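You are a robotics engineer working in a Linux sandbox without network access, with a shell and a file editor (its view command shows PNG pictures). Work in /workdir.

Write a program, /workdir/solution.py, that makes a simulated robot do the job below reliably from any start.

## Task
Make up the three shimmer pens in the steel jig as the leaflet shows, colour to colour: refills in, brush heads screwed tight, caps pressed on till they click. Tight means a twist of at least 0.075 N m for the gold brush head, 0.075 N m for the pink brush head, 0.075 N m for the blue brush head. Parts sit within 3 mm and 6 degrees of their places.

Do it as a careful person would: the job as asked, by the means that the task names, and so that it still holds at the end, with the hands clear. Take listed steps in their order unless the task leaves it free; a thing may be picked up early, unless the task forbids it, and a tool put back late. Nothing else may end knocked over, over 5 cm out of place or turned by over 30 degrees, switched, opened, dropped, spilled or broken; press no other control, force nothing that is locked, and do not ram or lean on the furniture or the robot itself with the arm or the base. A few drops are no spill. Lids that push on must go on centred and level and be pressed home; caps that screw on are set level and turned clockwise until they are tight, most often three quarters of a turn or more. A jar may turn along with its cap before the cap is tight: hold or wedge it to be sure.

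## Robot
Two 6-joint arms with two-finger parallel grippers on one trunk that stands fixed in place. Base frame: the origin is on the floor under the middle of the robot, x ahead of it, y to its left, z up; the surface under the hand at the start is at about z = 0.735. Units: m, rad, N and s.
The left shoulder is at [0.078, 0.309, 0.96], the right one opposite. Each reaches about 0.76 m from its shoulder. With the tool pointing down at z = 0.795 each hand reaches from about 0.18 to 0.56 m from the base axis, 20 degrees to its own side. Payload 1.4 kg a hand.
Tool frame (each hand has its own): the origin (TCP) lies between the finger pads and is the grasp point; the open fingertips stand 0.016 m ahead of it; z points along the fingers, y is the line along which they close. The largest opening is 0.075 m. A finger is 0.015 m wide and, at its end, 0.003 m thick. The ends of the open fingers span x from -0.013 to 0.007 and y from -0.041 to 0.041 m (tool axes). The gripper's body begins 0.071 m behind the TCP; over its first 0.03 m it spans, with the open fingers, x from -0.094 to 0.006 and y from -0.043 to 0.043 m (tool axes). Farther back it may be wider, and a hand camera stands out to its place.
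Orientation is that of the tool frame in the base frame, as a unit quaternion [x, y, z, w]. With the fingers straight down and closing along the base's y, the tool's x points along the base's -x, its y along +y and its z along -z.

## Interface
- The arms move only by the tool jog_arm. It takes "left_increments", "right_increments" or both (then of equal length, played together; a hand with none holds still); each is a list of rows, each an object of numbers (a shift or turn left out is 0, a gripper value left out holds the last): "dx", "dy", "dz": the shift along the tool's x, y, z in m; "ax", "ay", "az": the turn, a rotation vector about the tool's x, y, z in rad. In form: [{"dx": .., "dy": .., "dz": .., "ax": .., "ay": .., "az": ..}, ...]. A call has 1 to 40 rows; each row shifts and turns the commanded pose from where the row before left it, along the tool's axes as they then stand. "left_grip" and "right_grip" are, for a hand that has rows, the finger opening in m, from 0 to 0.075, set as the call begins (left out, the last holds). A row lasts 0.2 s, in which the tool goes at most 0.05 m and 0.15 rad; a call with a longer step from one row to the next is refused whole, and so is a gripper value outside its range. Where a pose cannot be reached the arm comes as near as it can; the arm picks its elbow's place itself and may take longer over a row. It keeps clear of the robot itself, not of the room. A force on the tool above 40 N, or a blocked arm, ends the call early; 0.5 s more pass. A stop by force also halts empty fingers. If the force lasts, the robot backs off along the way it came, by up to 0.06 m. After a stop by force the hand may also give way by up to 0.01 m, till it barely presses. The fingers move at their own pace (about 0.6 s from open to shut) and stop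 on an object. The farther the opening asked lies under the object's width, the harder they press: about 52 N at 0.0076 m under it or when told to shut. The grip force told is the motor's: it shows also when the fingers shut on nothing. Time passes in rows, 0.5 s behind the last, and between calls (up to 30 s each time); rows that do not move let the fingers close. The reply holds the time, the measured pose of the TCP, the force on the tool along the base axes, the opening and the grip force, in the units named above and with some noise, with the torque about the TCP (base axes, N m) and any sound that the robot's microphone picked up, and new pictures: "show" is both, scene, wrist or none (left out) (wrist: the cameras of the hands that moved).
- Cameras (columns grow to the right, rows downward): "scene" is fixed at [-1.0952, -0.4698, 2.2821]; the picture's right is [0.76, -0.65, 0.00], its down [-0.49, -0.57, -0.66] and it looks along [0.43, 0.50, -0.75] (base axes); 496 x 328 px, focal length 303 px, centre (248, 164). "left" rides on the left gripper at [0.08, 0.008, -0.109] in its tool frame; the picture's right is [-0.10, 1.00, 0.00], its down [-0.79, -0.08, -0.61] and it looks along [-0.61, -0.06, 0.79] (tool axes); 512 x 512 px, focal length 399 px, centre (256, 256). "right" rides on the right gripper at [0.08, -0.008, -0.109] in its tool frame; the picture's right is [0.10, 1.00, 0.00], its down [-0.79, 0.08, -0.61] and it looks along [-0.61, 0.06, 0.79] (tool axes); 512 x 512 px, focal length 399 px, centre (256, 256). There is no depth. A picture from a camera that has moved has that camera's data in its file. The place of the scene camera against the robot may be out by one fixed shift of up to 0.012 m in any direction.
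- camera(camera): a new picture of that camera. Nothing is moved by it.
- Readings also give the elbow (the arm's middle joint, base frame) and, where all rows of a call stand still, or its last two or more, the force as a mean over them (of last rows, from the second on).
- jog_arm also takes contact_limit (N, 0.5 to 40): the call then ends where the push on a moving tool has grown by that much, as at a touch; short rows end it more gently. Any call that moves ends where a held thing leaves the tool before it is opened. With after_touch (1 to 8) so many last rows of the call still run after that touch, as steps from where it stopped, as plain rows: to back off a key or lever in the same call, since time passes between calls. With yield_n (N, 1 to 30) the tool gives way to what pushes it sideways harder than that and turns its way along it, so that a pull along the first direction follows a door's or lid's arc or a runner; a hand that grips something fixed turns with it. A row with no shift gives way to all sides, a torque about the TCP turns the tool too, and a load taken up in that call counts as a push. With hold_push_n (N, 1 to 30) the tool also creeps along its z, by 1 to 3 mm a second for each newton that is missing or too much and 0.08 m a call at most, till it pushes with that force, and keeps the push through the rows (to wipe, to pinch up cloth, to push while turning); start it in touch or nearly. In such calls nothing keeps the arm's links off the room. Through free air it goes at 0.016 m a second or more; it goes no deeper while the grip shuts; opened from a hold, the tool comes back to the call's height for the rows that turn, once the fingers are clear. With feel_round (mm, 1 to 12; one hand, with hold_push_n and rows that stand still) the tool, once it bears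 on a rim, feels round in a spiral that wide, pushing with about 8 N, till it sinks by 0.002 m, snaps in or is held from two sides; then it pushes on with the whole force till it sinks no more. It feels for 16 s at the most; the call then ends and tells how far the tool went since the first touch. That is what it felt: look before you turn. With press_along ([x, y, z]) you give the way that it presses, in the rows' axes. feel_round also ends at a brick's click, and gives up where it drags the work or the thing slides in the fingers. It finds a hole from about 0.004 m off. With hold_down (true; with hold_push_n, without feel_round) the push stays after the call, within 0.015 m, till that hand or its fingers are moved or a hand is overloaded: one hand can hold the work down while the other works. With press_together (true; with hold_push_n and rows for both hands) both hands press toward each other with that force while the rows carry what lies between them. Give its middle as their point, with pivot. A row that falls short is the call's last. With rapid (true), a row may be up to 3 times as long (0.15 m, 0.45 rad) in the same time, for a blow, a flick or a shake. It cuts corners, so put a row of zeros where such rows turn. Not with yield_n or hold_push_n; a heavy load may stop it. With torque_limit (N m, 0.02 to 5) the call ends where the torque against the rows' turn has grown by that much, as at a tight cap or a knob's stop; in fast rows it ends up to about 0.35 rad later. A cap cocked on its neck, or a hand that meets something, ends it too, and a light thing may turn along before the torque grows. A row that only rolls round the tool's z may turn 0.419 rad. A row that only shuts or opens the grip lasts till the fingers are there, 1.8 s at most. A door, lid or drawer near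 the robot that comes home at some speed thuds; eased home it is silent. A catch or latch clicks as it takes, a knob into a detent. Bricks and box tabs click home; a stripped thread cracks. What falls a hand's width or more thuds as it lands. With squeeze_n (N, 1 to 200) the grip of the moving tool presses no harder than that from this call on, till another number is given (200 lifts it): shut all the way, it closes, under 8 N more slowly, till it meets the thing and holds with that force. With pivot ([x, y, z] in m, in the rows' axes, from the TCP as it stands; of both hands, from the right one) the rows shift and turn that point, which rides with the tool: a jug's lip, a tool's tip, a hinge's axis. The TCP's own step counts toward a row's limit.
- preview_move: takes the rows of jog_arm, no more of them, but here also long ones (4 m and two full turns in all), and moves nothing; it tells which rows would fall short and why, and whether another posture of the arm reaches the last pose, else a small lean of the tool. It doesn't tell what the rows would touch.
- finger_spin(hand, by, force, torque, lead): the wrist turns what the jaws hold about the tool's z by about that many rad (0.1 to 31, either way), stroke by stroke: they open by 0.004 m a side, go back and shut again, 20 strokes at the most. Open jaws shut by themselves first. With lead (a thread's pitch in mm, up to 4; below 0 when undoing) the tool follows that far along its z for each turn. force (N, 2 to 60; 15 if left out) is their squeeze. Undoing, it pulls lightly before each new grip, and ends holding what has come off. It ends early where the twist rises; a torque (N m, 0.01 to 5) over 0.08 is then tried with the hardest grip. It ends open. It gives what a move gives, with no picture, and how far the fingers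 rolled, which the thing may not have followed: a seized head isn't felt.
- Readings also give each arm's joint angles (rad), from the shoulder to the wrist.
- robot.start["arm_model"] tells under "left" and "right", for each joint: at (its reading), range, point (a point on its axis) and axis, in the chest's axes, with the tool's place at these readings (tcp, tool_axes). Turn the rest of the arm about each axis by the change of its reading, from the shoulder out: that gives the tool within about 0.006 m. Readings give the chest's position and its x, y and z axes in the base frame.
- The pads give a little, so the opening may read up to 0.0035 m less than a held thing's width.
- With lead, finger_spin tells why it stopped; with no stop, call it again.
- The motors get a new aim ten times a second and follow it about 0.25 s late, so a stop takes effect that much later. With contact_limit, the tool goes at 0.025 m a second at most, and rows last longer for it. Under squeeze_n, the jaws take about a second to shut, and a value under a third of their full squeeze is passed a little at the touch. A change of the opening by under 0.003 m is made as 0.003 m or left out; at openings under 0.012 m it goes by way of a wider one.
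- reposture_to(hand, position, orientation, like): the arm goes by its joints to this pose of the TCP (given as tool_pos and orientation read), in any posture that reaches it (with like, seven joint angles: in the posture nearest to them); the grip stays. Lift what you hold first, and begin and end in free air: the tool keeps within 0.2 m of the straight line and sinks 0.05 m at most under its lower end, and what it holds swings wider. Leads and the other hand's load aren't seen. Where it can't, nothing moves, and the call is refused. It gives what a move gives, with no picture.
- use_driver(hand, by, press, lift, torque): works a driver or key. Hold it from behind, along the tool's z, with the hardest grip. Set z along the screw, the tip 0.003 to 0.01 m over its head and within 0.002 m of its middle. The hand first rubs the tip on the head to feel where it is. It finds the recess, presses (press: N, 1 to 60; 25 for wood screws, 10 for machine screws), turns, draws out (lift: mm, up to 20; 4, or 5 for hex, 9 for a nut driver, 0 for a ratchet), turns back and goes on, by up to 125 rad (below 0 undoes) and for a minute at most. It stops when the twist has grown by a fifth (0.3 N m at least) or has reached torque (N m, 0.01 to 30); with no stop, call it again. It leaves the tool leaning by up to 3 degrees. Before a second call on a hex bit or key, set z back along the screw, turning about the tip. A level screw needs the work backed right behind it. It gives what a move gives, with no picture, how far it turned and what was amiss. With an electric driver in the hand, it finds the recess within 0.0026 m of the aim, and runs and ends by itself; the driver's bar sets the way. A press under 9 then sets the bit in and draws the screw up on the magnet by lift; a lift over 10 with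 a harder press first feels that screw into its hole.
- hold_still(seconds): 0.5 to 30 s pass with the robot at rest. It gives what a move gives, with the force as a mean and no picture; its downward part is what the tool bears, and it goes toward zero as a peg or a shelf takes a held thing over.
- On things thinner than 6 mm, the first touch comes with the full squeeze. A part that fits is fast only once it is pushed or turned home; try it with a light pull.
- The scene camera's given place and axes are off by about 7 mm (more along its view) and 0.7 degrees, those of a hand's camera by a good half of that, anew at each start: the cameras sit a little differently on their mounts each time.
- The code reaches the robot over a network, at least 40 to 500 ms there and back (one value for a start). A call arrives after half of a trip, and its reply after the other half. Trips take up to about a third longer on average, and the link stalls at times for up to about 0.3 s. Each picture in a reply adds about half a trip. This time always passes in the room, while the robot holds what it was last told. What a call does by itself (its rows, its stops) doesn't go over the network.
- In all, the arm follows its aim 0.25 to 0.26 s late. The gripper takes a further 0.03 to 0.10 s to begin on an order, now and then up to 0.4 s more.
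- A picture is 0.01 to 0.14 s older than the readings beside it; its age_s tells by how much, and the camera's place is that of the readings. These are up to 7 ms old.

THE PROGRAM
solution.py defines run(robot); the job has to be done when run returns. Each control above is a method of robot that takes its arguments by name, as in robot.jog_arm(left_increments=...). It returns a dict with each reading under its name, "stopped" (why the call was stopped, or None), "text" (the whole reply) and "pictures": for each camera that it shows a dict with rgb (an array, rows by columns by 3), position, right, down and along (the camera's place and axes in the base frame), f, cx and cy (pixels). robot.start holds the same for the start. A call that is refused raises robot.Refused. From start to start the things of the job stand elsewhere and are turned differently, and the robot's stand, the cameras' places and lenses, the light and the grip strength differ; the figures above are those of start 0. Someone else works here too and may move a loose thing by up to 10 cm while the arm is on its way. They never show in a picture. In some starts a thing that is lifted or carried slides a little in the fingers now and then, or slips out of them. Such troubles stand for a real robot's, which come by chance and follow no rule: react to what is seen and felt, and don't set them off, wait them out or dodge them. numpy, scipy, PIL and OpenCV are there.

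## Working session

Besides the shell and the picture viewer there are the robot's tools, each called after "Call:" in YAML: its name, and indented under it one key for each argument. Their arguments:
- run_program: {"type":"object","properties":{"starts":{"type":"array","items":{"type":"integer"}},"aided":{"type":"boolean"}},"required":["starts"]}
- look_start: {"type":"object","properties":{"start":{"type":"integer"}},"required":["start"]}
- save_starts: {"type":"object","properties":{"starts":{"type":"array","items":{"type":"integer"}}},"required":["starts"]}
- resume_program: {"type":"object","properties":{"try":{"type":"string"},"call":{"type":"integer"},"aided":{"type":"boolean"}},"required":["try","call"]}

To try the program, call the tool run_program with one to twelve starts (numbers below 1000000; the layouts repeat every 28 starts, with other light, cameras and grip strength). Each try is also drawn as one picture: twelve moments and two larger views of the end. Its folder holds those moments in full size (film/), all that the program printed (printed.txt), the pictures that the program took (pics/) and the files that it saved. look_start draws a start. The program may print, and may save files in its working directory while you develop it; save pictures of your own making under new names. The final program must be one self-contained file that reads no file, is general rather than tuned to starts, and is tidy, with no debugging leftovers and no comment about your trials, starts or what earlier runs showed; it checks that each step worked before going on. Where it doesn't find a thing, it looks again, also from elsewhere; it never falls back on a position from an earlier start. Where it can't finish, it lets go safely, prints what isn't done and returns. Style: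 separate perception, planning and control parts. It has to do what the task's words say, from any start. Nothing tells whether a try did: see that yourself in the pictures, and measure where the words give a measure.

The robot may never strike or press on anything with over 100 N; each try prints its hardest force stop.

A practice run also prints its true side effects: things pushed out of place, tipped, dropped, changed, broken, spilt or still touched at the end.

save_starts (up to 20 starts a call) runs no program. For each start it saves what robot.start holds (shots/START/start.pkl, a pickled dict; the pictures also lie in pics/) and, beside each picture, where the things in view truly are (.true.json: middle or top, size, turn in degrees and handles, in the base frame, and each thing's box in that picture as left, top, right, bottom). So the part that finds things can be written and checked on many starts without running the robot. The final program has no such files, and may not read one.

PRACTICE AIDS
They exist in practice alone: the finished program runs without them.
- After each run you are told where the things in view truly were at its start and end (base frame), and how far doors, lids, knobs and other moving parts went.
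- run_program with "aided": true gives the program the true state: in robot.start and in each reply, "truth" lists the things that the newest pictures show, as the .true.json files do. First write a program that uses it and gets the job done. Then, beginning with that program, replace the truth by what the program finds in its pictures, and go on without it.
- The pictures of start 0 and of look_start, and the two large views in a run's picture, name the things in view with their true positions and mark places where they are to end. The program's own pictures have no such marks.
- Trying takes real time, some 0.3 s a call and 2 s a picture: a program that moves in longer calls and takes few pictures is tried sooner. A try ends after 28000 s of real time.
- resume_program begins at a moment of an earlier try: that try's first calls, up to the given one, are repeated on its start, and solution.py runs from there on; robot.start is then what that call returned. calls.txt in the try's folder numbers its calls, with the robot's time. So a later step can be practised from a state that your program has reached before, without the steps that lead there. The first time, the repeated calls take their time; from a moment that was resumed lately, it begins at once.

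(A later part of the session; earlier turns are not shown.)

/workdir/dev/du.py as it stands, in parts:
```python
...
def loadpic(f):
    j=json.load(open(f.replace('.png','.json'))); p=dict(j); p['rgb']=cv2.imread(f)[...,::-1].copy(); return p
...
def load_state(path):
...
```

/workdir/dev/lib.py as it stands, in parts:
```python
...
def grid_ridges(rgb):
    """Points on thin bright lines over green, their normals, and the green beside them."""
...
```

Call:
run_program:
  starts: [124,125,126,127,128,129,130,131,132,133,134,135]

```text
start 124: the program ran to its end; ended at 2243 s after 1261 calls; force stops 0; side effects: none; picture: runs/046_start124/film.png
truly, at the start (base frame, m): gold pen barrel middle [0.47, 0.15, 0.783], turned -90.0 degrees; pink pen barrel middle [0.47, 0.095, 0.783], turned -90.0 degrees; blue pen barrel middle [0.47, 0.205, 0.783], turned -90.0 degrees; blue shimmer refill middle [0.57, 0.15, 0.783], turned -90.0 degrees; gold brush head middle [0.45, -0.348, 0.751], turned 135.0 degrees; gold pen cap middle [0.569, -0.43, 0.749], turned -101.0 degrees; pink brush head middle [0.349, -0.163, 0.743], turned -19.0 degrees; pink pen cap middle [0.627, -0.406, 0.752], turned -91.0 degrees; blue brush head middle [0.547, -0.285, 0.752], turned 71.0 degrees; blue pen cap middle [0.642, -0.282, 0.752], turned 131.0 degrees; steel pen jig middle [0.505, -0.07, 0.756], turned -90.0 degrees; green project board middle [0.555, -0.07, 0.749], turned -90.0 degrees
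truly, at the end (base frame, m): blue pen barrel middle [0.505, -0.13, 0.791], turned -153.0 degrees; gold pen cap middle [0.505, -0.011, 0.87], turned -163.0 degrees; pink brush head middle [0.505, -0.071, 0.856], turned 95.0 degrees; pink pen cap middle [0.505, -0.071, 0.87], turned -109.0 degrees; blue brush head middle [0.505, -0.13, 0.856], turned -146.0 degrees; blue pen cap middle [0.505, -0.13, 0.87], turned -146.0 degrees; steel pen jig middle [0.505, -0.07, 0.756], turned -90.0 degrees; green project board middle [0.555, -0.07, 0.749], turned -90.0 degrees
All three pens are made up: refills in, heads tight, caps clicked.

start 125: the program ran to its end; ended at 109 s after 88 calls; force stops 0; side effects: none; picture: runs/046_start125/film.png
truly, at the start (base frame, m): gold pen barrel middle [0.47, 0.3, 0.783], turned -90.0 degrees; gold shimmer refill middle [0.57, 0.245, 0.783], turned -90.0 degrees; pink pen barrel middle [0.47, 0.245, 0.783], turned -90.0 degrees; pink shimmer refill middle [0.57, 0.355, 0.783], turned -90.0 degrees; blue pen barrel middle [0.47, 0.355, 0.783], turned -90.0 degrees; gold brush head middle [0.324, -0.218, 0.743], turned -113.0 degrees; gold pen cap middle [0.654, -0.214, 0.751], turned 91.0 degrees; pink brush head middle [0.373, -0.079, 0.746], turned -2.0 degrees; pink pen cap middle [0.583, -0.303, 0.746], turned -69.0 degrees; blue brush head middle [0.533, -0.286, 0.744], turned -137.0 degrees; blue pen cap middle [0.603, -0.039, 0.752], turned 13.0 degrees; steel pen jig middle [0.505, 0.08, 0.756], turned -90.0 degrees; green project board middle [0.555, 0.08, 0.749], turned -90.0 degrees
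truly, at the end (base frame, m): gold pen barrel middle [0.47, 0.3, 0.783], turned -90.0 degrees; gold shimmer refill middle [0.57, 0.245, 0.783], turned -90.0 degrees; pink pen barrel middle [0.47, 0.245, 0.783], turned -90.0 degrees; pink shimmer refill middle [0.57, 0.355, 0.783], turned -90.0 degrees; blue pen barrel middle [0.47, 0.355, 0.783], turned -90.0 degrees; blue shimmer refill middle [0.57, 0.3, 0.783], turned -90.0 degrees; gold pen cap middle [0.654, -0.214, 0.751], turned 91.0 degrees; pink pen cap middle [0.583, -0.303, 0.746], turned -69.0 degrees; blue brush head middle [0.533, -0.286, 0.744], turned -137.0 degrees; blue pen cap middle [0.603, -0.039, 0.752], turned 13.0 degrees; steel pen jig middle [0.505, 0.08, 0.756], turned -90.0 degrees; green project board middle [0.555, 0.08, 0.749], turned -90.0 degrees; blue t-shirt middle [0.391, -0.656, 0.765], its own corners (two of the hem, then the upper outer ends) [[0.359, -0.668, 0.744], [0.385, -0.675, 0.736], [0.449, -0.743, 0.736], [0.364, -0.557, 0.737]], the middle of its top edge [0.435, -0.64, 0.737], 21% lying open
Cannot go on: the jig is not to be seen.
Not done: the gold barrel (not reached).
Not done: the gold refill (not reached).
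Not done: the gold brush head (not reached).
Not done: the gold cap (not reached).
Not done: the pink barrel (not reached).
Not done: the pink refill (not reached).
Not done: the pink brush head (not reached).
Not done: the pink cap (not reached).
Not done: the blue barrel (not reached).
Not done: the blue refill (not reached).
Not done: the blue brush head (not reached).
Not done: the blue cap (not reached).

start 126: the program ran to its end; ended at 2476 s after 1364 calls; force stops 0; side effects: none; picture: runs/046_start126/film.png
truly, at the start (base frame, m): pink shimmer refill middle [0.57, 0.355, 0.783], turned -90.0 degrees; blue pen barrel middle [0.47, 0.355, 0.783], turned -90.0 degrees; blue brush head middle [0.438, -0.223, 0.752], turned 171.0 degrees; blue pen cap middle [0.578, -0.305, 0.746], turned 65.0 degrees; blue t-shirt middle [0.391, -0.656, 0.765], its own corners (two of the hem, then the upper outer ends) [[0.359, -0.668, 0.744], [0.385, -0.674, 0.736], [0.449, -0.743, 0.736], [0.364, -0.557, 0.737]], the middle of its top edge [0.435, -0.64, 0.737], 21% lying open
truly, at the end (base frame, m): pink pen barrel middle [0.504, 0.08, 0.791], turned -91.0 degrees; blue pen barrel middle [0.504, 0.02, 0.791], turned -155.0 degrees; pink brush head middle [0.504, 0.08, 0.856], turned -176.0 degrees; pink pen cap middle [0.504, 0.08, 0.87], turned 137.0 degrees; blue brush head middle [0.504, 0.02, 0.856], turned -138.0 degrees; blue pen cap middle [0.504, 0.02, 0.87], turned 80.0 degrees; steel pen jig middle [0.505, 0.08, 0.756], turned -90.0 degrees; green project board middle [0.555, 0.08, 0.749], turned -90.0 degrees; blue t-shirt middle [0.391, -0.656, 0.765], its own corners (two of the hem, then the upper outer ends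) [[0.359, -0.668, 0.744], [0.385, -0.674, 0.736], [0.449, -0.743, 0.736], [0.364, -0.557, 0.737]], the middle of its top edge [0.435, -0.64, 0.737], 21% lying open
All three pens are made up: refills in, heads tight, caps clicked.

start 127: the program ran to its end; ended at 1928 s after 1311 calls; force stops 0; side effects: none; picture: runs/046_start127/film.png
truly, at the start (base frame, m): gold pen barrel middle [0.47, 0.3, 0.783], turned -90.0 degrees; gold shimmer refill middle [0.57, 0.245, 0.783], turned -90.0 degrees; pink pen barrel middle [0.47, 0.245, 0.783], turned -90.0 degrees; pink shimmer refill middle [0.57, 0.355, 0.783], turned -90.0 degrees; blue pen barrel middle [0.47, 0.355, 0.783], turned -90.0 degrees; gold brush head middle [0.521, -0.181, 0.752], turned -152.0 degrees; gold pen cap middle [0.507, -0.042, 0.752], turned 149.0 degrees; pink brush head middle [0.4, -0.076, 0.752], turned 178.0 degrees; blue brush head middle [0.419, -0.264, 0.752], turned -102.0 degrees; blue pen cap middle [0.631, -0.1, 0.752], turned 21.0 degrees; steel pen jig middle [0.505, 0.08, 0.756], turned -90.0 degrees; green project board middle [0.555, 0.08, 0.749], turned -90.0 degrees
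truly, at the end (base frame, m): pink pen barrel middle [0.505, 0.08, 0.791], turned -153.0 degrees; blue pen barrel middle [0.505, 0.02, 0.791], turned -154.0 degrees; pink brush head middle [0.505, 0.08, 0.856], turned -139.0 degrees; pink pen cap middle [0.505, 0.08, 0.87], turned -163.0 degrees; blue brush head middle [0.505, 0.02, 0.856], turned -130.0 degrees; blue pen cap middle [0.505, 0.02, 0.87], turned -126.0 degrees; steel pen jig middle [0.505, 0.08, 0.756], turned -90.0 degrees; green project board middle [0.555, 0.08, 0.749], turned -90.0 degrees; blue t-shirt middle [0.391, -0.656, 0.765], its own corners (two of the hem, then the upper outer ends) [[0.359, -0.668, 0.744], [0.385, -0.675, 0.736], [0.449, -0.743, 0.736], [0.364, -0.557, 0.737]], the middle of its top edge [0.435, -0.64, 0.737], 21% lying open
All three pens are made up: refills in, heads tight, caps clicked.

start 128: the program ran to its end; ended at 2314 s after 1552 calls; force stops 0; side effects: none; picture: runs/046_start128/film.png
truly, at the start (base frame, m): gold pen barrel middle [0.47, 0.3, 0.783], turned -90.0 degrees; pink pen barrel middle [0.47, 0.245, 0.783], turned -90.0 degrees; pink shimmer refill middle [0.57, 0.355, 0.783], turned -90.0 degrees; blue pen barrel middle [0.47, 0.355, 0.783], turned -90.0 degrees; gold brush head middle [0.526, -0.164, 0.752], turned 54.0 degrees; blue brush head middle [0.376, -0.195, 0.745], turned 117.0 degrees; blue t-shirt middle [0.391, -0.656, 0.765], its own corners (two of the hem, then the upper outer ends) [[0.359, -0.668, 0.744], [0.385, -0.674, 0.736], [0.449, -0.743, 0.736], [0.364, -0.557, 0.737]], the middle of its top edge [0.435, -0.64, 0.737], 21% lying open
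truly, at the end (base frame, m): pink pen barrel middle [0.505, 0.08, 0.791], turned -154.0 degrees; blue pen barrel middle [0.505, 0.02, 0.791], turned -154.0 degrees; pink brush head middle [0.505, 0.08, 0.856], turned -139.0 degrees; pink pen cap middle [0.505, 0.08, 0.87], turned -128.0 degrees; blue brush head middle [0.505, 0.02, 0.856], turned 163.0 degrees; blue pen cap middle [0.505, 0.02, 0.87], turned 136.0 degrees; steel pen jig middle [0.505, 0.08, 0.756], turned -90.0 degrees; green project board middle [0.555, 0.08, 0.749], turned -90.0 degrees; blue t-shirt middle [0.391, -0.656, 0.765], its own corners (two of the hem, then the upper outer ends) [[0.359, -0.668, 0.744], [0.385, -0.674, 0.736], [0.449, -0.743, 0.736], [0.364, -0.557, 0.737]], the middle of its top edge [0.435, -0.64, 0.737], 21% lying open
All three pens are made up: refills in, heads tight, caps clicked.

start 129: the program ran to its end; ended at 2766 s after 1496 calls; force stops 0; side effects: none; picture: runs/046_start129/film.png
truly, at the start (base frame, m): gold pen barrel middle [0.47, 0.2, 0.783], turned -90.0 degrees; gold shimmer refill middle [0.57, 0.145, 0.783], turned -90.0 degrees; blue pen barrel middle [0.47, 0.255, 0.783], turned -90.0 degrees; gold brush head middle [0.556, -0.314, 0.752], turned -81.0 degrees; gold pen cap middle [0.591, -0.289, 0.752], turned -117.0 degrees; pink brush head middle [0.501, -0.177, 0.752], turned -151.0 degrees; pink pen cap middle [0.546, -0.145, 0.752], turned 139.0 degrees; blue pen cap middle [0.589, -0.378, 0.746], turned -6.0 degrees; blue t-shirt middle [0.391, -0.756, 0.765], its own corners (two of the hem, then the upper outer ends) [[0.359, -0.768, 0.744], [0.385, -0.774, 0.736], [0.45, -0.843, 0.736],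 [0.364, -0.657, 0.737]], the middle of its top edge [0.435, -0.74, 0.737], 21% lying open
truly, at the end (base frame, m): blue pen barrel middle [0.505, -0.08, 0.791], turned -155.0 degrees; gold pen cap middle [0.505, 0.04, 0.87], turned -134.0 degrees; pink brush head middle [0.505, -0.02, 0.856], turned -137.0 degrees; pink pen cap middle [0.505, -0.02, 0.87], turned -131.0 degrees; blue brush head middle [0.505, -0.08, 0.856], turned -171.0 degrees; blue pen cap middle [0.505, -0.08, 0.87], turned -166.0 degrees; steel pen jig middle [0.505, -0.02, 0.756], turned -90.0 degrees; green project board middle [0.555, -0.02, 0.749], turned -90.0 degrees
All three pens are made up: refills in, heads tight, caps clicked.

start 130: the program ran to its end; ended at 2181 s after 1411 calls; force stops 0; side effects: none; picture: runs/046_start130/film.png
truly, at the start (base frame, m): gold pen barrel middle [0.47, 0.3, 0.783], turned -90.0 degrees; pink pen barrel middle [0.47, 0.245, 0.783], turned -90.0 degrees; pink shimmer refill middle [0.57, 0.355, 0.783], turned -90.0 degrees; gold pen cap middle [0.649, -0.035, 0.752], turned 98.0 degrees; pink pen cap middle [0.612, -0.057, 0.752], turned 89.0 degrees; blue brush head middle [0.423, -0.17, 0.752], turned -136.0 degrees; blue t-shirt middle [0.391, -0.656, 0.765], its own corners (two of the hem, then the upper outer ends) [[0.359, -0.668, 0.744], [0.385, -0.674, 0.736], [0.449, -0.743, 0.736], [0.364, -0.557, 0.737]], the middle of its top edge [0.435, -0.64, 0.737], 21% lying open
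truly, at the end (base frame, m): pink pen barrel middle [0.505, 0.08, 0.791], turned -95.0 degrees; blue pen barrel middle [0.505, 0.02, 0.791], turned -153.0 degrees; pink brush head middle [0.505, 0.08, 0.856], turned -145.0 degrees; pink pen cap middle [0.505, 0.08, 0.87], turned -103.0 degrees; blue brush head middle [0.505, 0.02, 0.856], turned -133.0 degrees; blue pen cap middle [0.505, 0.02, 0.87], turned -154.0 degrees; steel pen jig middle [0.505, 0.08, 0.756], turned -90.0 degrees; green project board middle [0.555, 0.08, 0.749], turned -90.0 degrees; blue t-shirt middle [0.391, -0.656, 0.765], its own corners (two of the hem, then the upper outer ends) [[0.359, -0.668, 0.744], [0.385, -0.674, 0.736], [0.449, -0.743, 0.736], [0.364, -0.557, 0.737]], the middle of its top edge [0.435, -0.64, 0.737], 21% lying open
All three pens are made up: refills in, heads tight, caps clicked.

start 131: the program ran to its end; ended at 1952 s after 1353 calls; force stops 0; side effects: none; picture: runs/046_start131/film.png
truly, at the start (base frame, m): gold pen barrel middle [0.47, 0.25, 0.783], turned -90.0 degrees; pink pen barrel middle [0.47, 0.195, 0.783], turned -90.0 degrees; pink shimmer refill middle [0.57, 0.305, 0.783], turned -90.0 degrees; gold brush head middle [0.345, -0.232, 0.743], turned -8.0 degrees; pink pen cap middle [0.571, -0.332, 0.748], turned -150.0 degrees; blue brush head middle [0.434, -0.178, 0.752], turned -104.0 degrees; blue t-shirt middle [0.391, -0.706, 0.765], its own corners (two of the hem, then the upper outer ends) [[0.359, -0.718, 0.744], [0.385, -0.725, 0.736], [0.449, -0.793, 0.736], [0.364, -0.607, 0.737]], the middle of its top edge [0.435, -0.69, 0.737], 21% lying open
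truly, at the end (base frame, m): blue pen barrel middle [0.505, -0.03, 0.791], turned -152.0 degrees; gold pen cap middle [0.505, 0.09, 0.87], turned -132.0 degrees; pink brush head middle [0.505, 0.03, 0.856], turned -136.0 degrees; pink pen cap middle [0.505, 0.03, 0.87], turned -165.0 degrees; blue brush head middle [0.505, -0.03, 0.856], turned -166.0 degrees; blue pen cap middle [0.505, -0.03, 0.87], turned -137.0 degrees; steel pen jig middle [0.505, 0.03, 0.756], turned -90.0 degrees; green project board middle [0.555, 0.03, 0.749], turned -90.0 degrees; blue t-shirt middle [0.391, -0.706, 0.765], its own corners (two of the hem, then the upper outer ends) [[0.359, -0.718, 0.744], [0.385, -0.725, 0.736], [0.449, -0.793, 0.736], [0.364, -0.607, 0.737]], the middle of its top edge [0.435, -0.69, 0.737], 21% lying open
All three pens are made up: refills in, heads tight, caps clicked.

start 132: the program ran to its end; ended at 2440 s after 1381 calls; force stops 0; side effects: none; picture: runs/046_start132/film.png
truly, at the start (base frame, m): gold pen barrel middle [0.47, 0.25, 0.783], turned -90.0 degrees; pink pen barrel middle [0.47, 0.195, 0.783], turned -90.0 degrees; pink shimmer refill middle [0.57, 0.305, 0.783], turned -90.0 degrees; blue pen barrel middle [0.47, 0.305, 0.783], turned -90.0 degrees; gold brush head middle [0.501, -0.29, 0.751], turned -115.0 degrees; gold pen cap middle [0.564, -0.304, 0.751], turned 44.0 degrees; pink pen cap middle [0.52, -0.101, 0.752], turned 78.0 degrees; blue brush head middle [0.451, -0.334, 0.743], turned -27.0 degrees; blue t-shirt middle [0.391, -0.706, 0.765], its own corners (two of the hem, then the upper outer ends) [[0.359, -0.718, 0.744], [0.385, -0.725, 0.736], [0.449, -0.793, 0.736],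 [0.364, -0.607, 0.737]], the middle of its top edge [0.435, -0.69, 0.737], 21% lying open
truly, at the end (base frame, m): blue pen barrel middle [0.505, -0.03, 0.791], turned -153.0 degrees; gold pen cap middle [0.505, 0.09, 0.87], turned -157.0 degrees; pink brush head middle [0.505, 0.03, 0.856], turned -79.0 degrees; pink pen cap middle [0.505, 0.03, 0.87], turned -105.0 degrees; blue brush head middle [0.505, -0.03, 0.856], turned -134.0 degrees; blue pen cap middle [0.505, -0.03, 0.87], turned 134.0 degrees; steel pen jig middle [0.505, 0.03, 0.756], turned -90.0 degrees; green project board middle [0.555, 0.03, 0.749], turned -90.0 degrees; blue t-shirt middle [0.391, -0.706, 0.765], its own corners (two of the hem, then the upper outer ends) [[0.359, -0.718, 0.744], [0.385, -0.725, 0.736], [0.449, -0.793, 0.736], [0.364, -0.607, 0.737]], the middle of its top edge [0.435, -0.69, 0.737], 21% lying open
All three pens are made up: refills in, heads tight, caps clicked.

start 133: the program ran to its end; ended at 2135 s after 1388 calls; force stops 0; side effects: none; picture: runs/046_start133/film.png
truly, at the start (base frame, m): pink pen barrel middle [0.47, 0.195, 0.783], turned -90.0 degrees; blue pen barrel middle [0.47, 0.305, 0.783], turned -90.0 degrees; gold brush head middle [0.535, -0.387, 0.743], turned -73.0 degrees; gold pen cap middle [0.624, -0.192, 0.752], turned 174.0 degrees; pink brush head middle [0.363, -0.153, 0.746], turned -34.0 degrees; pink pen cap middle [0.54, -0.144, 0.752], turned 139.0 degrees; blue brush head middle [0.409, -0.283, 0.752], turned -7.0 degrees; steel pen jig middle [0.505, 0.03, 0.756], turned -90.0 degrees; green project board middle [0.555, 0.03, 0.749], turned -90.0 degrees
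truly, at the end (base frame, m): blue pen barrel middle [0.505, -0.03, 0.791], turned -153.0 degrees; gold pen cap middle [0.505, 0.09, 0.87], turned -130.0 degrees; pink brush head middle [0.505, 0.03, 0.856], turned -157.0 degrees; pink pen cap middle [0.505, 0.03, 0.87], turned -137.0 degrees; blue brush head middle [0.505, -0.03, 0.856], turned -167.0 degrees; blue pen cap middle [0.505, -0.03, 0.87], turned -140.0 degrees; steel pen jig middle [0.505, 0.03, 0.756], turned -90.0 degrees; green project board middle [0.555, 0.03, 0.749], turned -90.0 degrees; blue t-shirt middle [0.391, -0.706, 0.765], its own corners (two of the hem, then the upper outer ends) [[0.359, -0.718, 0.744], [0.385, -0.725, 0.736], [0.449, -0.793, 0.736], [0.364, -0.607, 0.737]], the middle of its top edge [0.435, -0.69, 0.737], 21% lying open
All three pens are made up: refills in, heads tight, caps clicked.

start 134: the program ran to its end; ended at 2185 s after 1486 calls; force stops 0; side effects: none; picture: runs/046_start134/film.png
truly, at the start (base frame, m): gold pen barrel middle [0.47, 0.15, 0.783], turned -90.0 degrees; pink pen barrel middle [0.47, 0.095, 0.783], turned -90.0 degrees; blue pen barrel middle [0.47, 0.205, 0.783], turned -90.0 degrees; pink brush head middle [0.4, -0.224, 0.752], turned -62.0 degrees; pink pen cap middle [0.617, -0.313, 0.752], turned 79.0 degrees; blue brush head middle [0.38, -0.356, 0.743], turned -86.0 degrees; blue t-shirt middle [0.391, -0.806, 0.765], its own corners (two of the hem, then the upper outer ends) [[0.359, -0.818, 0.744], [0.385, -0.824, 0.736], [0.45, -0.893, 0.736], [0.364, -0.707, 0.737]], the middle of its top edge [0.435, -0.79, 0.737], 21% lying open
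truly, at the end (base frame, m): blue pen barrel middle [0.505, -0.13, 0.791], turned -152.0 degrees; gold pen cap middle [0.505, -0.01, 0.87], turned -142.0 degrees; pink brush head middle [0.505, -0.07, 0.856], turned -146.0 degrees; pink pen cap middle [0.505, -0.07, 0.87], turned -143.0 degrees; blue brush head middle [0.505, -0.13, 0.856], turned -145.0 degrees; blue pen cap middle [0.505, -0.13, 0.87], turned -176.0 degrees; steel pen jig middle [0.505, -0.07, 0.756], turned -90.0 degrees; green project board middle [0.555, -0.07, 0.749], turned -90.0 degrees
All three pens are made up: refills in, heads tight, caps clicked.

start 135: the program ran to its end; ended at 2226 s after 1316 calls; force stops 0; side effects: none; picture: runs/046_start135/film.png
truly, at the start (base frame, m): gold pen barrel middle [0.47, 0.25, 0.783], turned -90.0 degrees; pink pen barrel middle [0.47, 0.195, 0.783], turned -90.0 degrees; gold brush head middle [0.453, -0.164, 0.752], turned -83.0 degrees; pink pen cap middle [0.52, -0.106, 0.752], turned -95.0 degrees; blue brush head middle [0.529, -0.17, 0.752], turned -108.0 degrees; blue t-shirt middle [0.391, -0.706, 0.765], its own corners (two of the hem, then the upper outer ends) [[0.359, -0.718, 0.744], [0.385, -0.725, 0.736], [0.449, -0.793, 0.736], [0.364, -0.607, 0.737]], the middle of its top edge [0.435, -0.69, 0.737], 21% lying open
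truly, at the end (base frame, m): pink pen barrel middle [0.505, 0.03, 0.791], turned -92.0 degrees; blue pen barrel middle [0.505, -0.03, 0.791], turned -153.0 degrees; gold brush head middle [0.505, 0.09, 0.856], turned -147.0 degrees; gold pen cap middle [0.505, 0.09, 0.87], turned -161.0 degrees; pink brush head middle [0.505, 0.03, 0.856], turned -166.0 degrees; pink pen cap middle [0.505, 0.03, 0.87], turned -167.0 degrees; blue brush head middle [0.505, -0.03, 0.856], turned -139.0 degrees; blue pen cap middle [0.505, -0.03, 0.87], turned -134.0 degrees; steel pen jig middle [0.505, 0.03, 0.756], turned -90.0 degrees; green project board middle [0.555, 0.03, 0.749], turned -90.0 degrees; blue t-shirt middle [0.391, -0.706, 0.765], its own corners (two of the hem, then the upper outer ends) [[0.359, -0.718, 0.744], [0.385, -0.725, 0.736], [0.449, -0.793, 0.736], [0.364, -0.607, 0.737]], the middle of its top edge [0.435, -0.69, 0.737], 21% lying open
All three pens are made up: refills in, heads tight, caps clicked.
```

```bash
cd /workdir/dev; ls ../runs/046_start125/pics/*.png | tr '\n' ' '; python3 - <<'EOF'
import cv2,glob,numpy as np
F=sorted(f for f in glob.glob('/workdir/runs/046_start125/pics/*.png') if '000_' not in f)
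F=F[2:6]+F[-8:]
I=[cv2.putText(cv2.resize(cv2.imread(f)[::-1,::-1].copy(),(400,400)),f.split('/')[-1],(5,20),0,0.6,(0,255,255),2) for f in F]
cv2.imwrite('/tmp/m1.jpg',np.vstack([np.hstack(I[i:i+4]) for i in range(0,12,4)]))
EOF
sed -n 1,50p src/04_perception.py
```

```text
../runs/046_start125/pics/000_left.png ../runs/046_start125/pics/000_right.png ../runs/046_start125/pics/000_scene.png ../runs/046_start125/pics/006_left.png ../runs/046_start125/pics/009_left.png ../runs/046_start125/pics/013_left.png ../runs/046_start125/pics/018_left.png ../runs/046_start125/pics/023_left.png ../runs/046_start125/pics/028_left.png ../runs/046_start125/pics/033_left.png ../runs/046_start125/pics/038_left.png ../runs/046_start125/pics/043_left.png ../runs/046_start125/pics/047_left.png ../runs/046_start125/pics/052_left.png ../runs/046_start125/pics/062_right.png ../runs/046_start125/pics/064_right.png ../runs/046_start125/pics/069_right.png ../runs/046_start125/pics/073_right.png ../runs/046_start125/pics/078_right.png ../runs/046_start125/pics/083_right.png ../runs/046_start125/pics/088_right.png ../runs/046_start125/pics/092_right.png ../runs/046_start125/pics/097_right.png ../runs/046_start125/pics/102_right.png # ======================================================================================
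# Perception
# ======================================================================================

MAT_RGB = np.array([104.0, 125.0, 106.0])


def sample(image, uv):
    """Bilinear values at picture points; a pixel's middle is at +0.5."""
    flat = np.asarray(uv, np.float32).reshape(-1, 2) - 0.5
    padded = np.vstack([flat, np.zeros((-len(flat) % 512, 2), np.float32)]).reshape(-1, 512, 2)
    values = cv2.remap(image, padded[..., 0], padded[..., 1], cv2.INTER_LINEAR,
                       borderMode=cv2.BORDER_REPLICATE)
    return values.reshape((-1,) + image.shape[2:])[:len(flat)].reshape(uv.shape[:-1] + image.shape[2:])


def ramp(value, low, high):
    return np.clip((value - low) / (high - low), 0, 1)


def paint_likeness(rgb, paint):
    """From 0 to 1: how much white-balanced colours look like a paint."""
    r, g, b = np.moveaxis(rgb, -1, 0)
    top = rgb.max(axis=-1) + 6
    if paint == "blue":
        like = ramp((b - r) / top, -0.12, 0.08) * ramp((b - g) / top, -0.04, 0.08)
    elif paint == "pink":
        like = ramp((r - g) / top, 0.14, 0.28) * ramp((b - g) / top, -0.17, -0.08)
    elif paint == "gold":
        like = ramp((g - b) / top, 0.33, 0.4) * ramp((r - g) / top, -0.02, 0.08)
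    elif paint == "mat":
        like = ramp((g - r) / top, 0.05, 0.1) * ramp((g - b) / top, 0.04, 0.09)
    elif paint == "dark":
        return ramp(top, 105, 70)
    elif paint == "black":
        return ramp(top, 91, 66)
    else:
        like = ramp(np.abs((b - r) / top + 0.1), 0.23, 0.15) * ramp((r - g) / top, -0.08, -0.02) * ramp(top, 60, 95)
    return like * ramp(top, 22, 40)


def rim_likeness(rgb, paint):
    """The same at a part's outline, where the gloss takes much of the gold away."""
    like = paint_likeness(rgb, paint)
    if paint != "gold":
        return like
    r, g, b = np.moveaxis(rgb, -1, 0) / (rgb.max(axis=-1) + 6)
    return 0.4 * like + 0.6 * ramp(g - b, 0.15, 0.27) * ramp(r - g, -0.06, 0.03) * ramp(rgb.max(axis=-1), 16, 34)
```

View /tmp/m1.jpg

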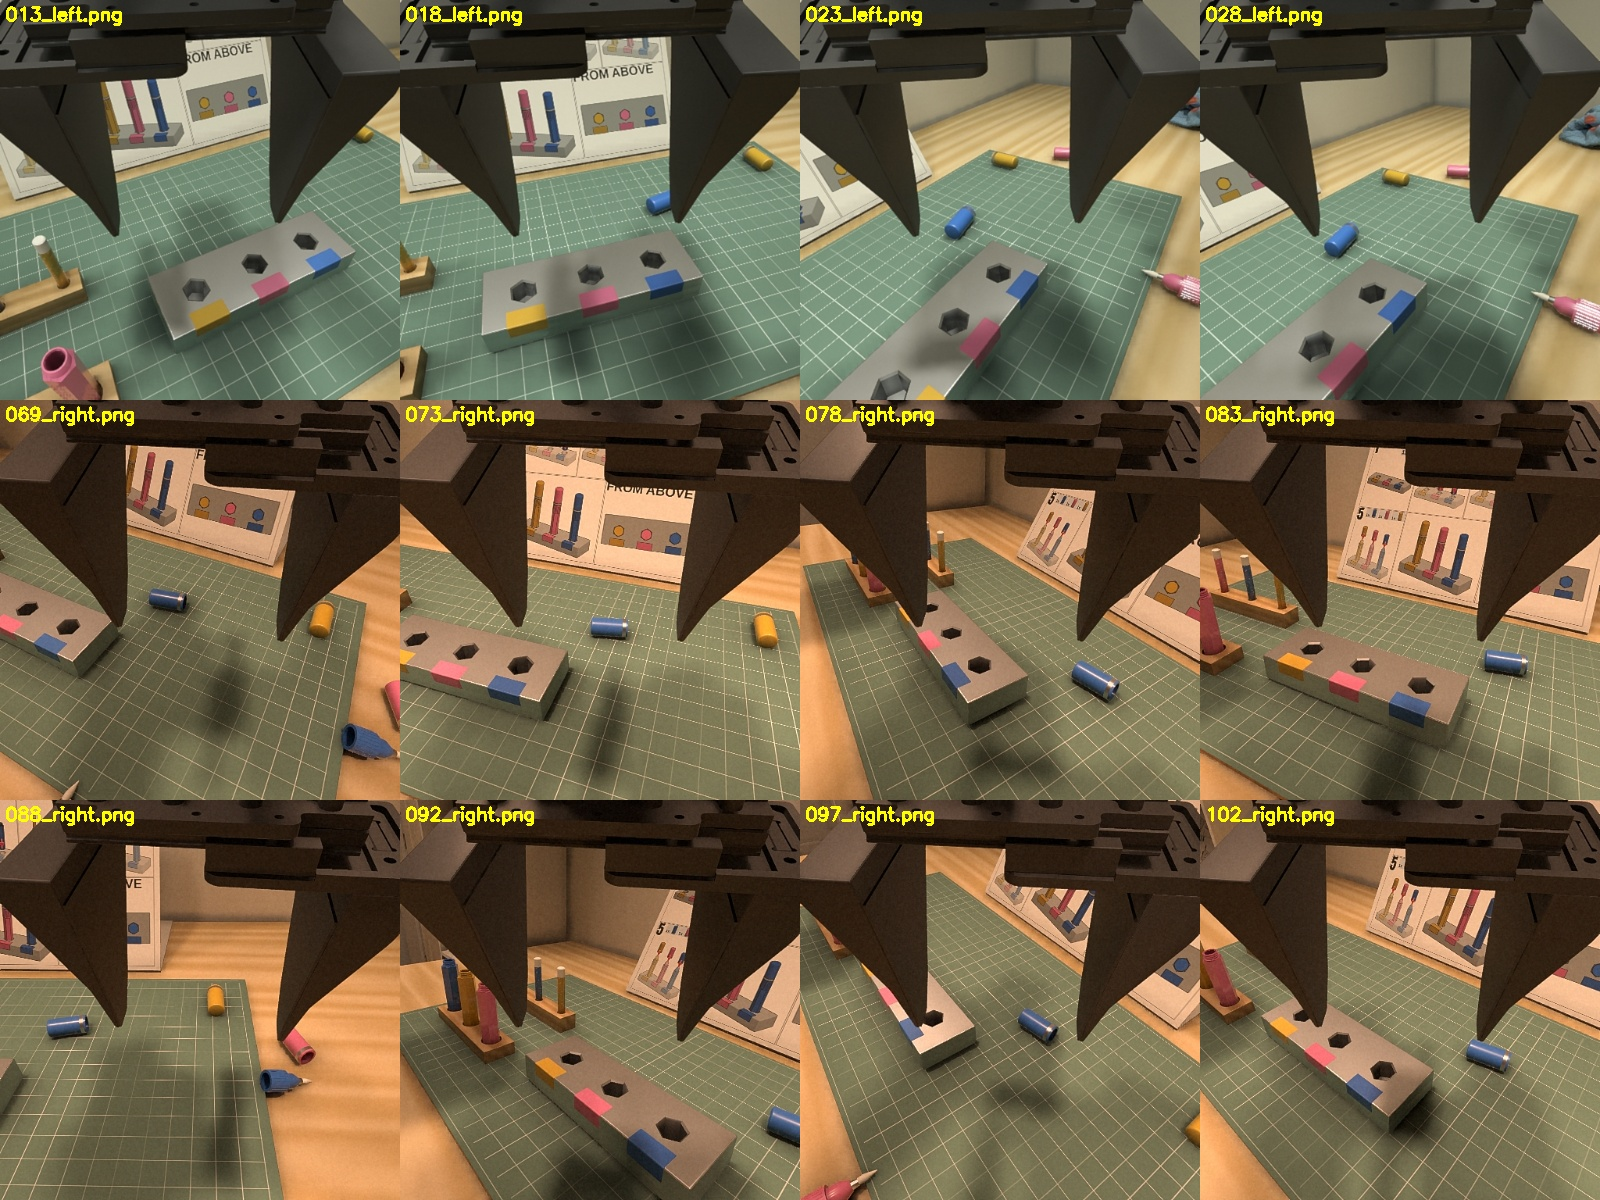

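```bash
cd /workdir/dev && cat > t71.py <<'EOF'
from du import *
run='/workdir/runs/046_start125'
for f in sorted(glob.glob(run+'/pics/*_right.png'))[1:]:
    p=loadpic(f); rgb=p['rgb'].astype('f4'); r=grid_ridges(rgb)
    print(f[-13:],None if r is None else len(r[0]),np.median(rgb[20:150,150:350].reshape(-1,3),axis=0))
T=[]
for f in glob.glob('/workdir/runs/0[34]*_start*/state_survey.pkl'):
    try:
        j=load_state(f)
    except Exception as e: continue
    for a in j.rig.arms: T.append((f.split('/')[3].split('start')[1],a.side,*np.median(a.tints,axis=0)))
T={t[:2]:t[2:] for t in T}; A=np.array(list(T.values())); print(len(A))
print('bright',np.percentile(A[:,1],[0,5,50,95,100]))
print('r/g',np.percentile(A[:,0]/A[:,1],[0,1,5,25,50,75,95,99,100])); print('b/g',np.percentile(A[:,2]/A[:,1],[0,1,5,25,50,75,95,99,100]))
print(sorted((round(v[0]/v[1],2),round(v[2]/v[1],2),k) for k,v in T.items())[-6:]); print(sorted((round(v[0]/v[1],2),round(v[2]/v[1],2),k) for k,v in T.items())[:4])
EOF
OMP_NUM_THREADS=1 python3 t71.py
```

```text
062_right.png None [111. 106.  75.]
064_right.png None [114. 108.  77.]
069_right.png None [101.  96.  67.]
073_right.png None [110. 104.  74.]
078_right.png None [92. 87. 61.]
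083_right.png None [90. 84. 60.]
088_right.png None [94. 90. 64.]
092_right.png None [88. 82. 61.]
097_right.png None [115. 110.  78.]
102_right.png None [107. 102.  73.]
162
bright [0.71 0.79 0.97 1.2  1.41]
r/g [0.89 0.91 0.94 0.97 0.99 1.01 1.04 1.07 1.09]
b/g [0.83 0.91 0.94 0.96 0.99 1.03 1.07 1.09 1.11]
[(np.float64(1.05), np.float64(0.95), ('63', 'left')), (np.float64(1.06), np.float64(0.95), ('53', 'right')), (np.float64(1.06), np.float64(0.95), ('57', 'left')), (np.float64(1.06), np.float64(0.97), ('57', 'right')), (np.float64(1.08), np.float64(0.94), ('69', 'left')), (np.float64(1.09), np.float64(0.91), ('86', 'right'))]
[(np.float64(0.89), np.float64(1.11), ('83', 'left')), (np.float64(0.9), np.float64(1.1), ('114', 'right')), (np.float64(0.91), np.float64(1.06), ('51', 'right')), (np.float64(0.92), np.float64(1.03), ('10', 'left'))]
```

```bash
cd /workdir; ls dev dev/src dev/bak; wc -l dev/src/*; grep -n "tint" dev/src/*
```

```text
dev:
__pycache__
bak
bm.py
build.sh
clean.py
du.py
e1.py
e10.py
e11.py
e12.py
e2.py
e3.py
e4.py
e5.py
e50.py
e51.py
e52.py
e6.py
e60.py
e61.py
e62.py
e63.py
e7.py
e8.py
e9.py
ed.py
grid.py
kin.py
lib.py
lib0.py
lib_old.py
mont.py
off.pkl
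ortho.py
paints.pkl
plot.py
src
sum.sh
t1.py
t10.py
t11.py
t12.py
t13.py
t14.py
t15.py
t16.py
t17.py
t18.py
t19.py
t2.py
t20.py
t21.py
t22.py
t23.py
t24.py
t25.py
t26.py
t27.py
t3.py
t30.py
t31.py
t32.py
t33.py
t34.py
t35.py
t36.py
t37.py
t38.py
t39.py
t4.py
t40.py
t41.py
t42.py
t43.py
t44.py
t45.py
t46.py
t47.py
t48.py
t5.py
t50.py
t51.py
t52.py
t53.py
t54.py
t55.py
t56.py
t57.py
t58.py
t6.py
t60.py
t61.py
t62.py
t63.py
t64.py
t65.py
t66.py
t67.py
t68.py
t69.py
t7.py
t70.py
t71.py
t8.py
t9.py
unused.py
x0.py
x1.py
x1h.py
x2.py
x3.py
x3h.py
x4h.py
x5h.py

dev/bak:
final_046.py
src_032
src_033
src_038pre
src_041
src_043
src_045

dev/src:
01_geometry.py
02_things.py
03_kinematics.py
04_perception.py
05_planning.py
07_control.py
08_bench.py
09_job.py
   147 dev/src/01_geometry.py
   213 dev/src/02_things.py
   179 dev/src/03_kinematics.py
   657 dev/src/04_perception.py
   422 dev/src/05_planning.py
   217 dev/src/07_control.py
   304 dev/src/08_bench.py
   456 dev/src/09_job.py
  2595 total
dev/src/07_control.py:32:        self.tints = []
dev/src/07_control.py:204:        tint = np.median(arm.tints, axis=0) if arm.tints else np.ones(3)
dev/src/07_control.py:205:        view.rgb /= tint
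dev/src/07_control.py:212:                if len(arm.tints) < 7:
dev/src/07_control.py:213:                    arm.tints.append(tint * colour / MAT_RGB)
dev/src/07_control.py:214:                    view.rgb *= tint / np.median(arm.tints, axis=0)
```

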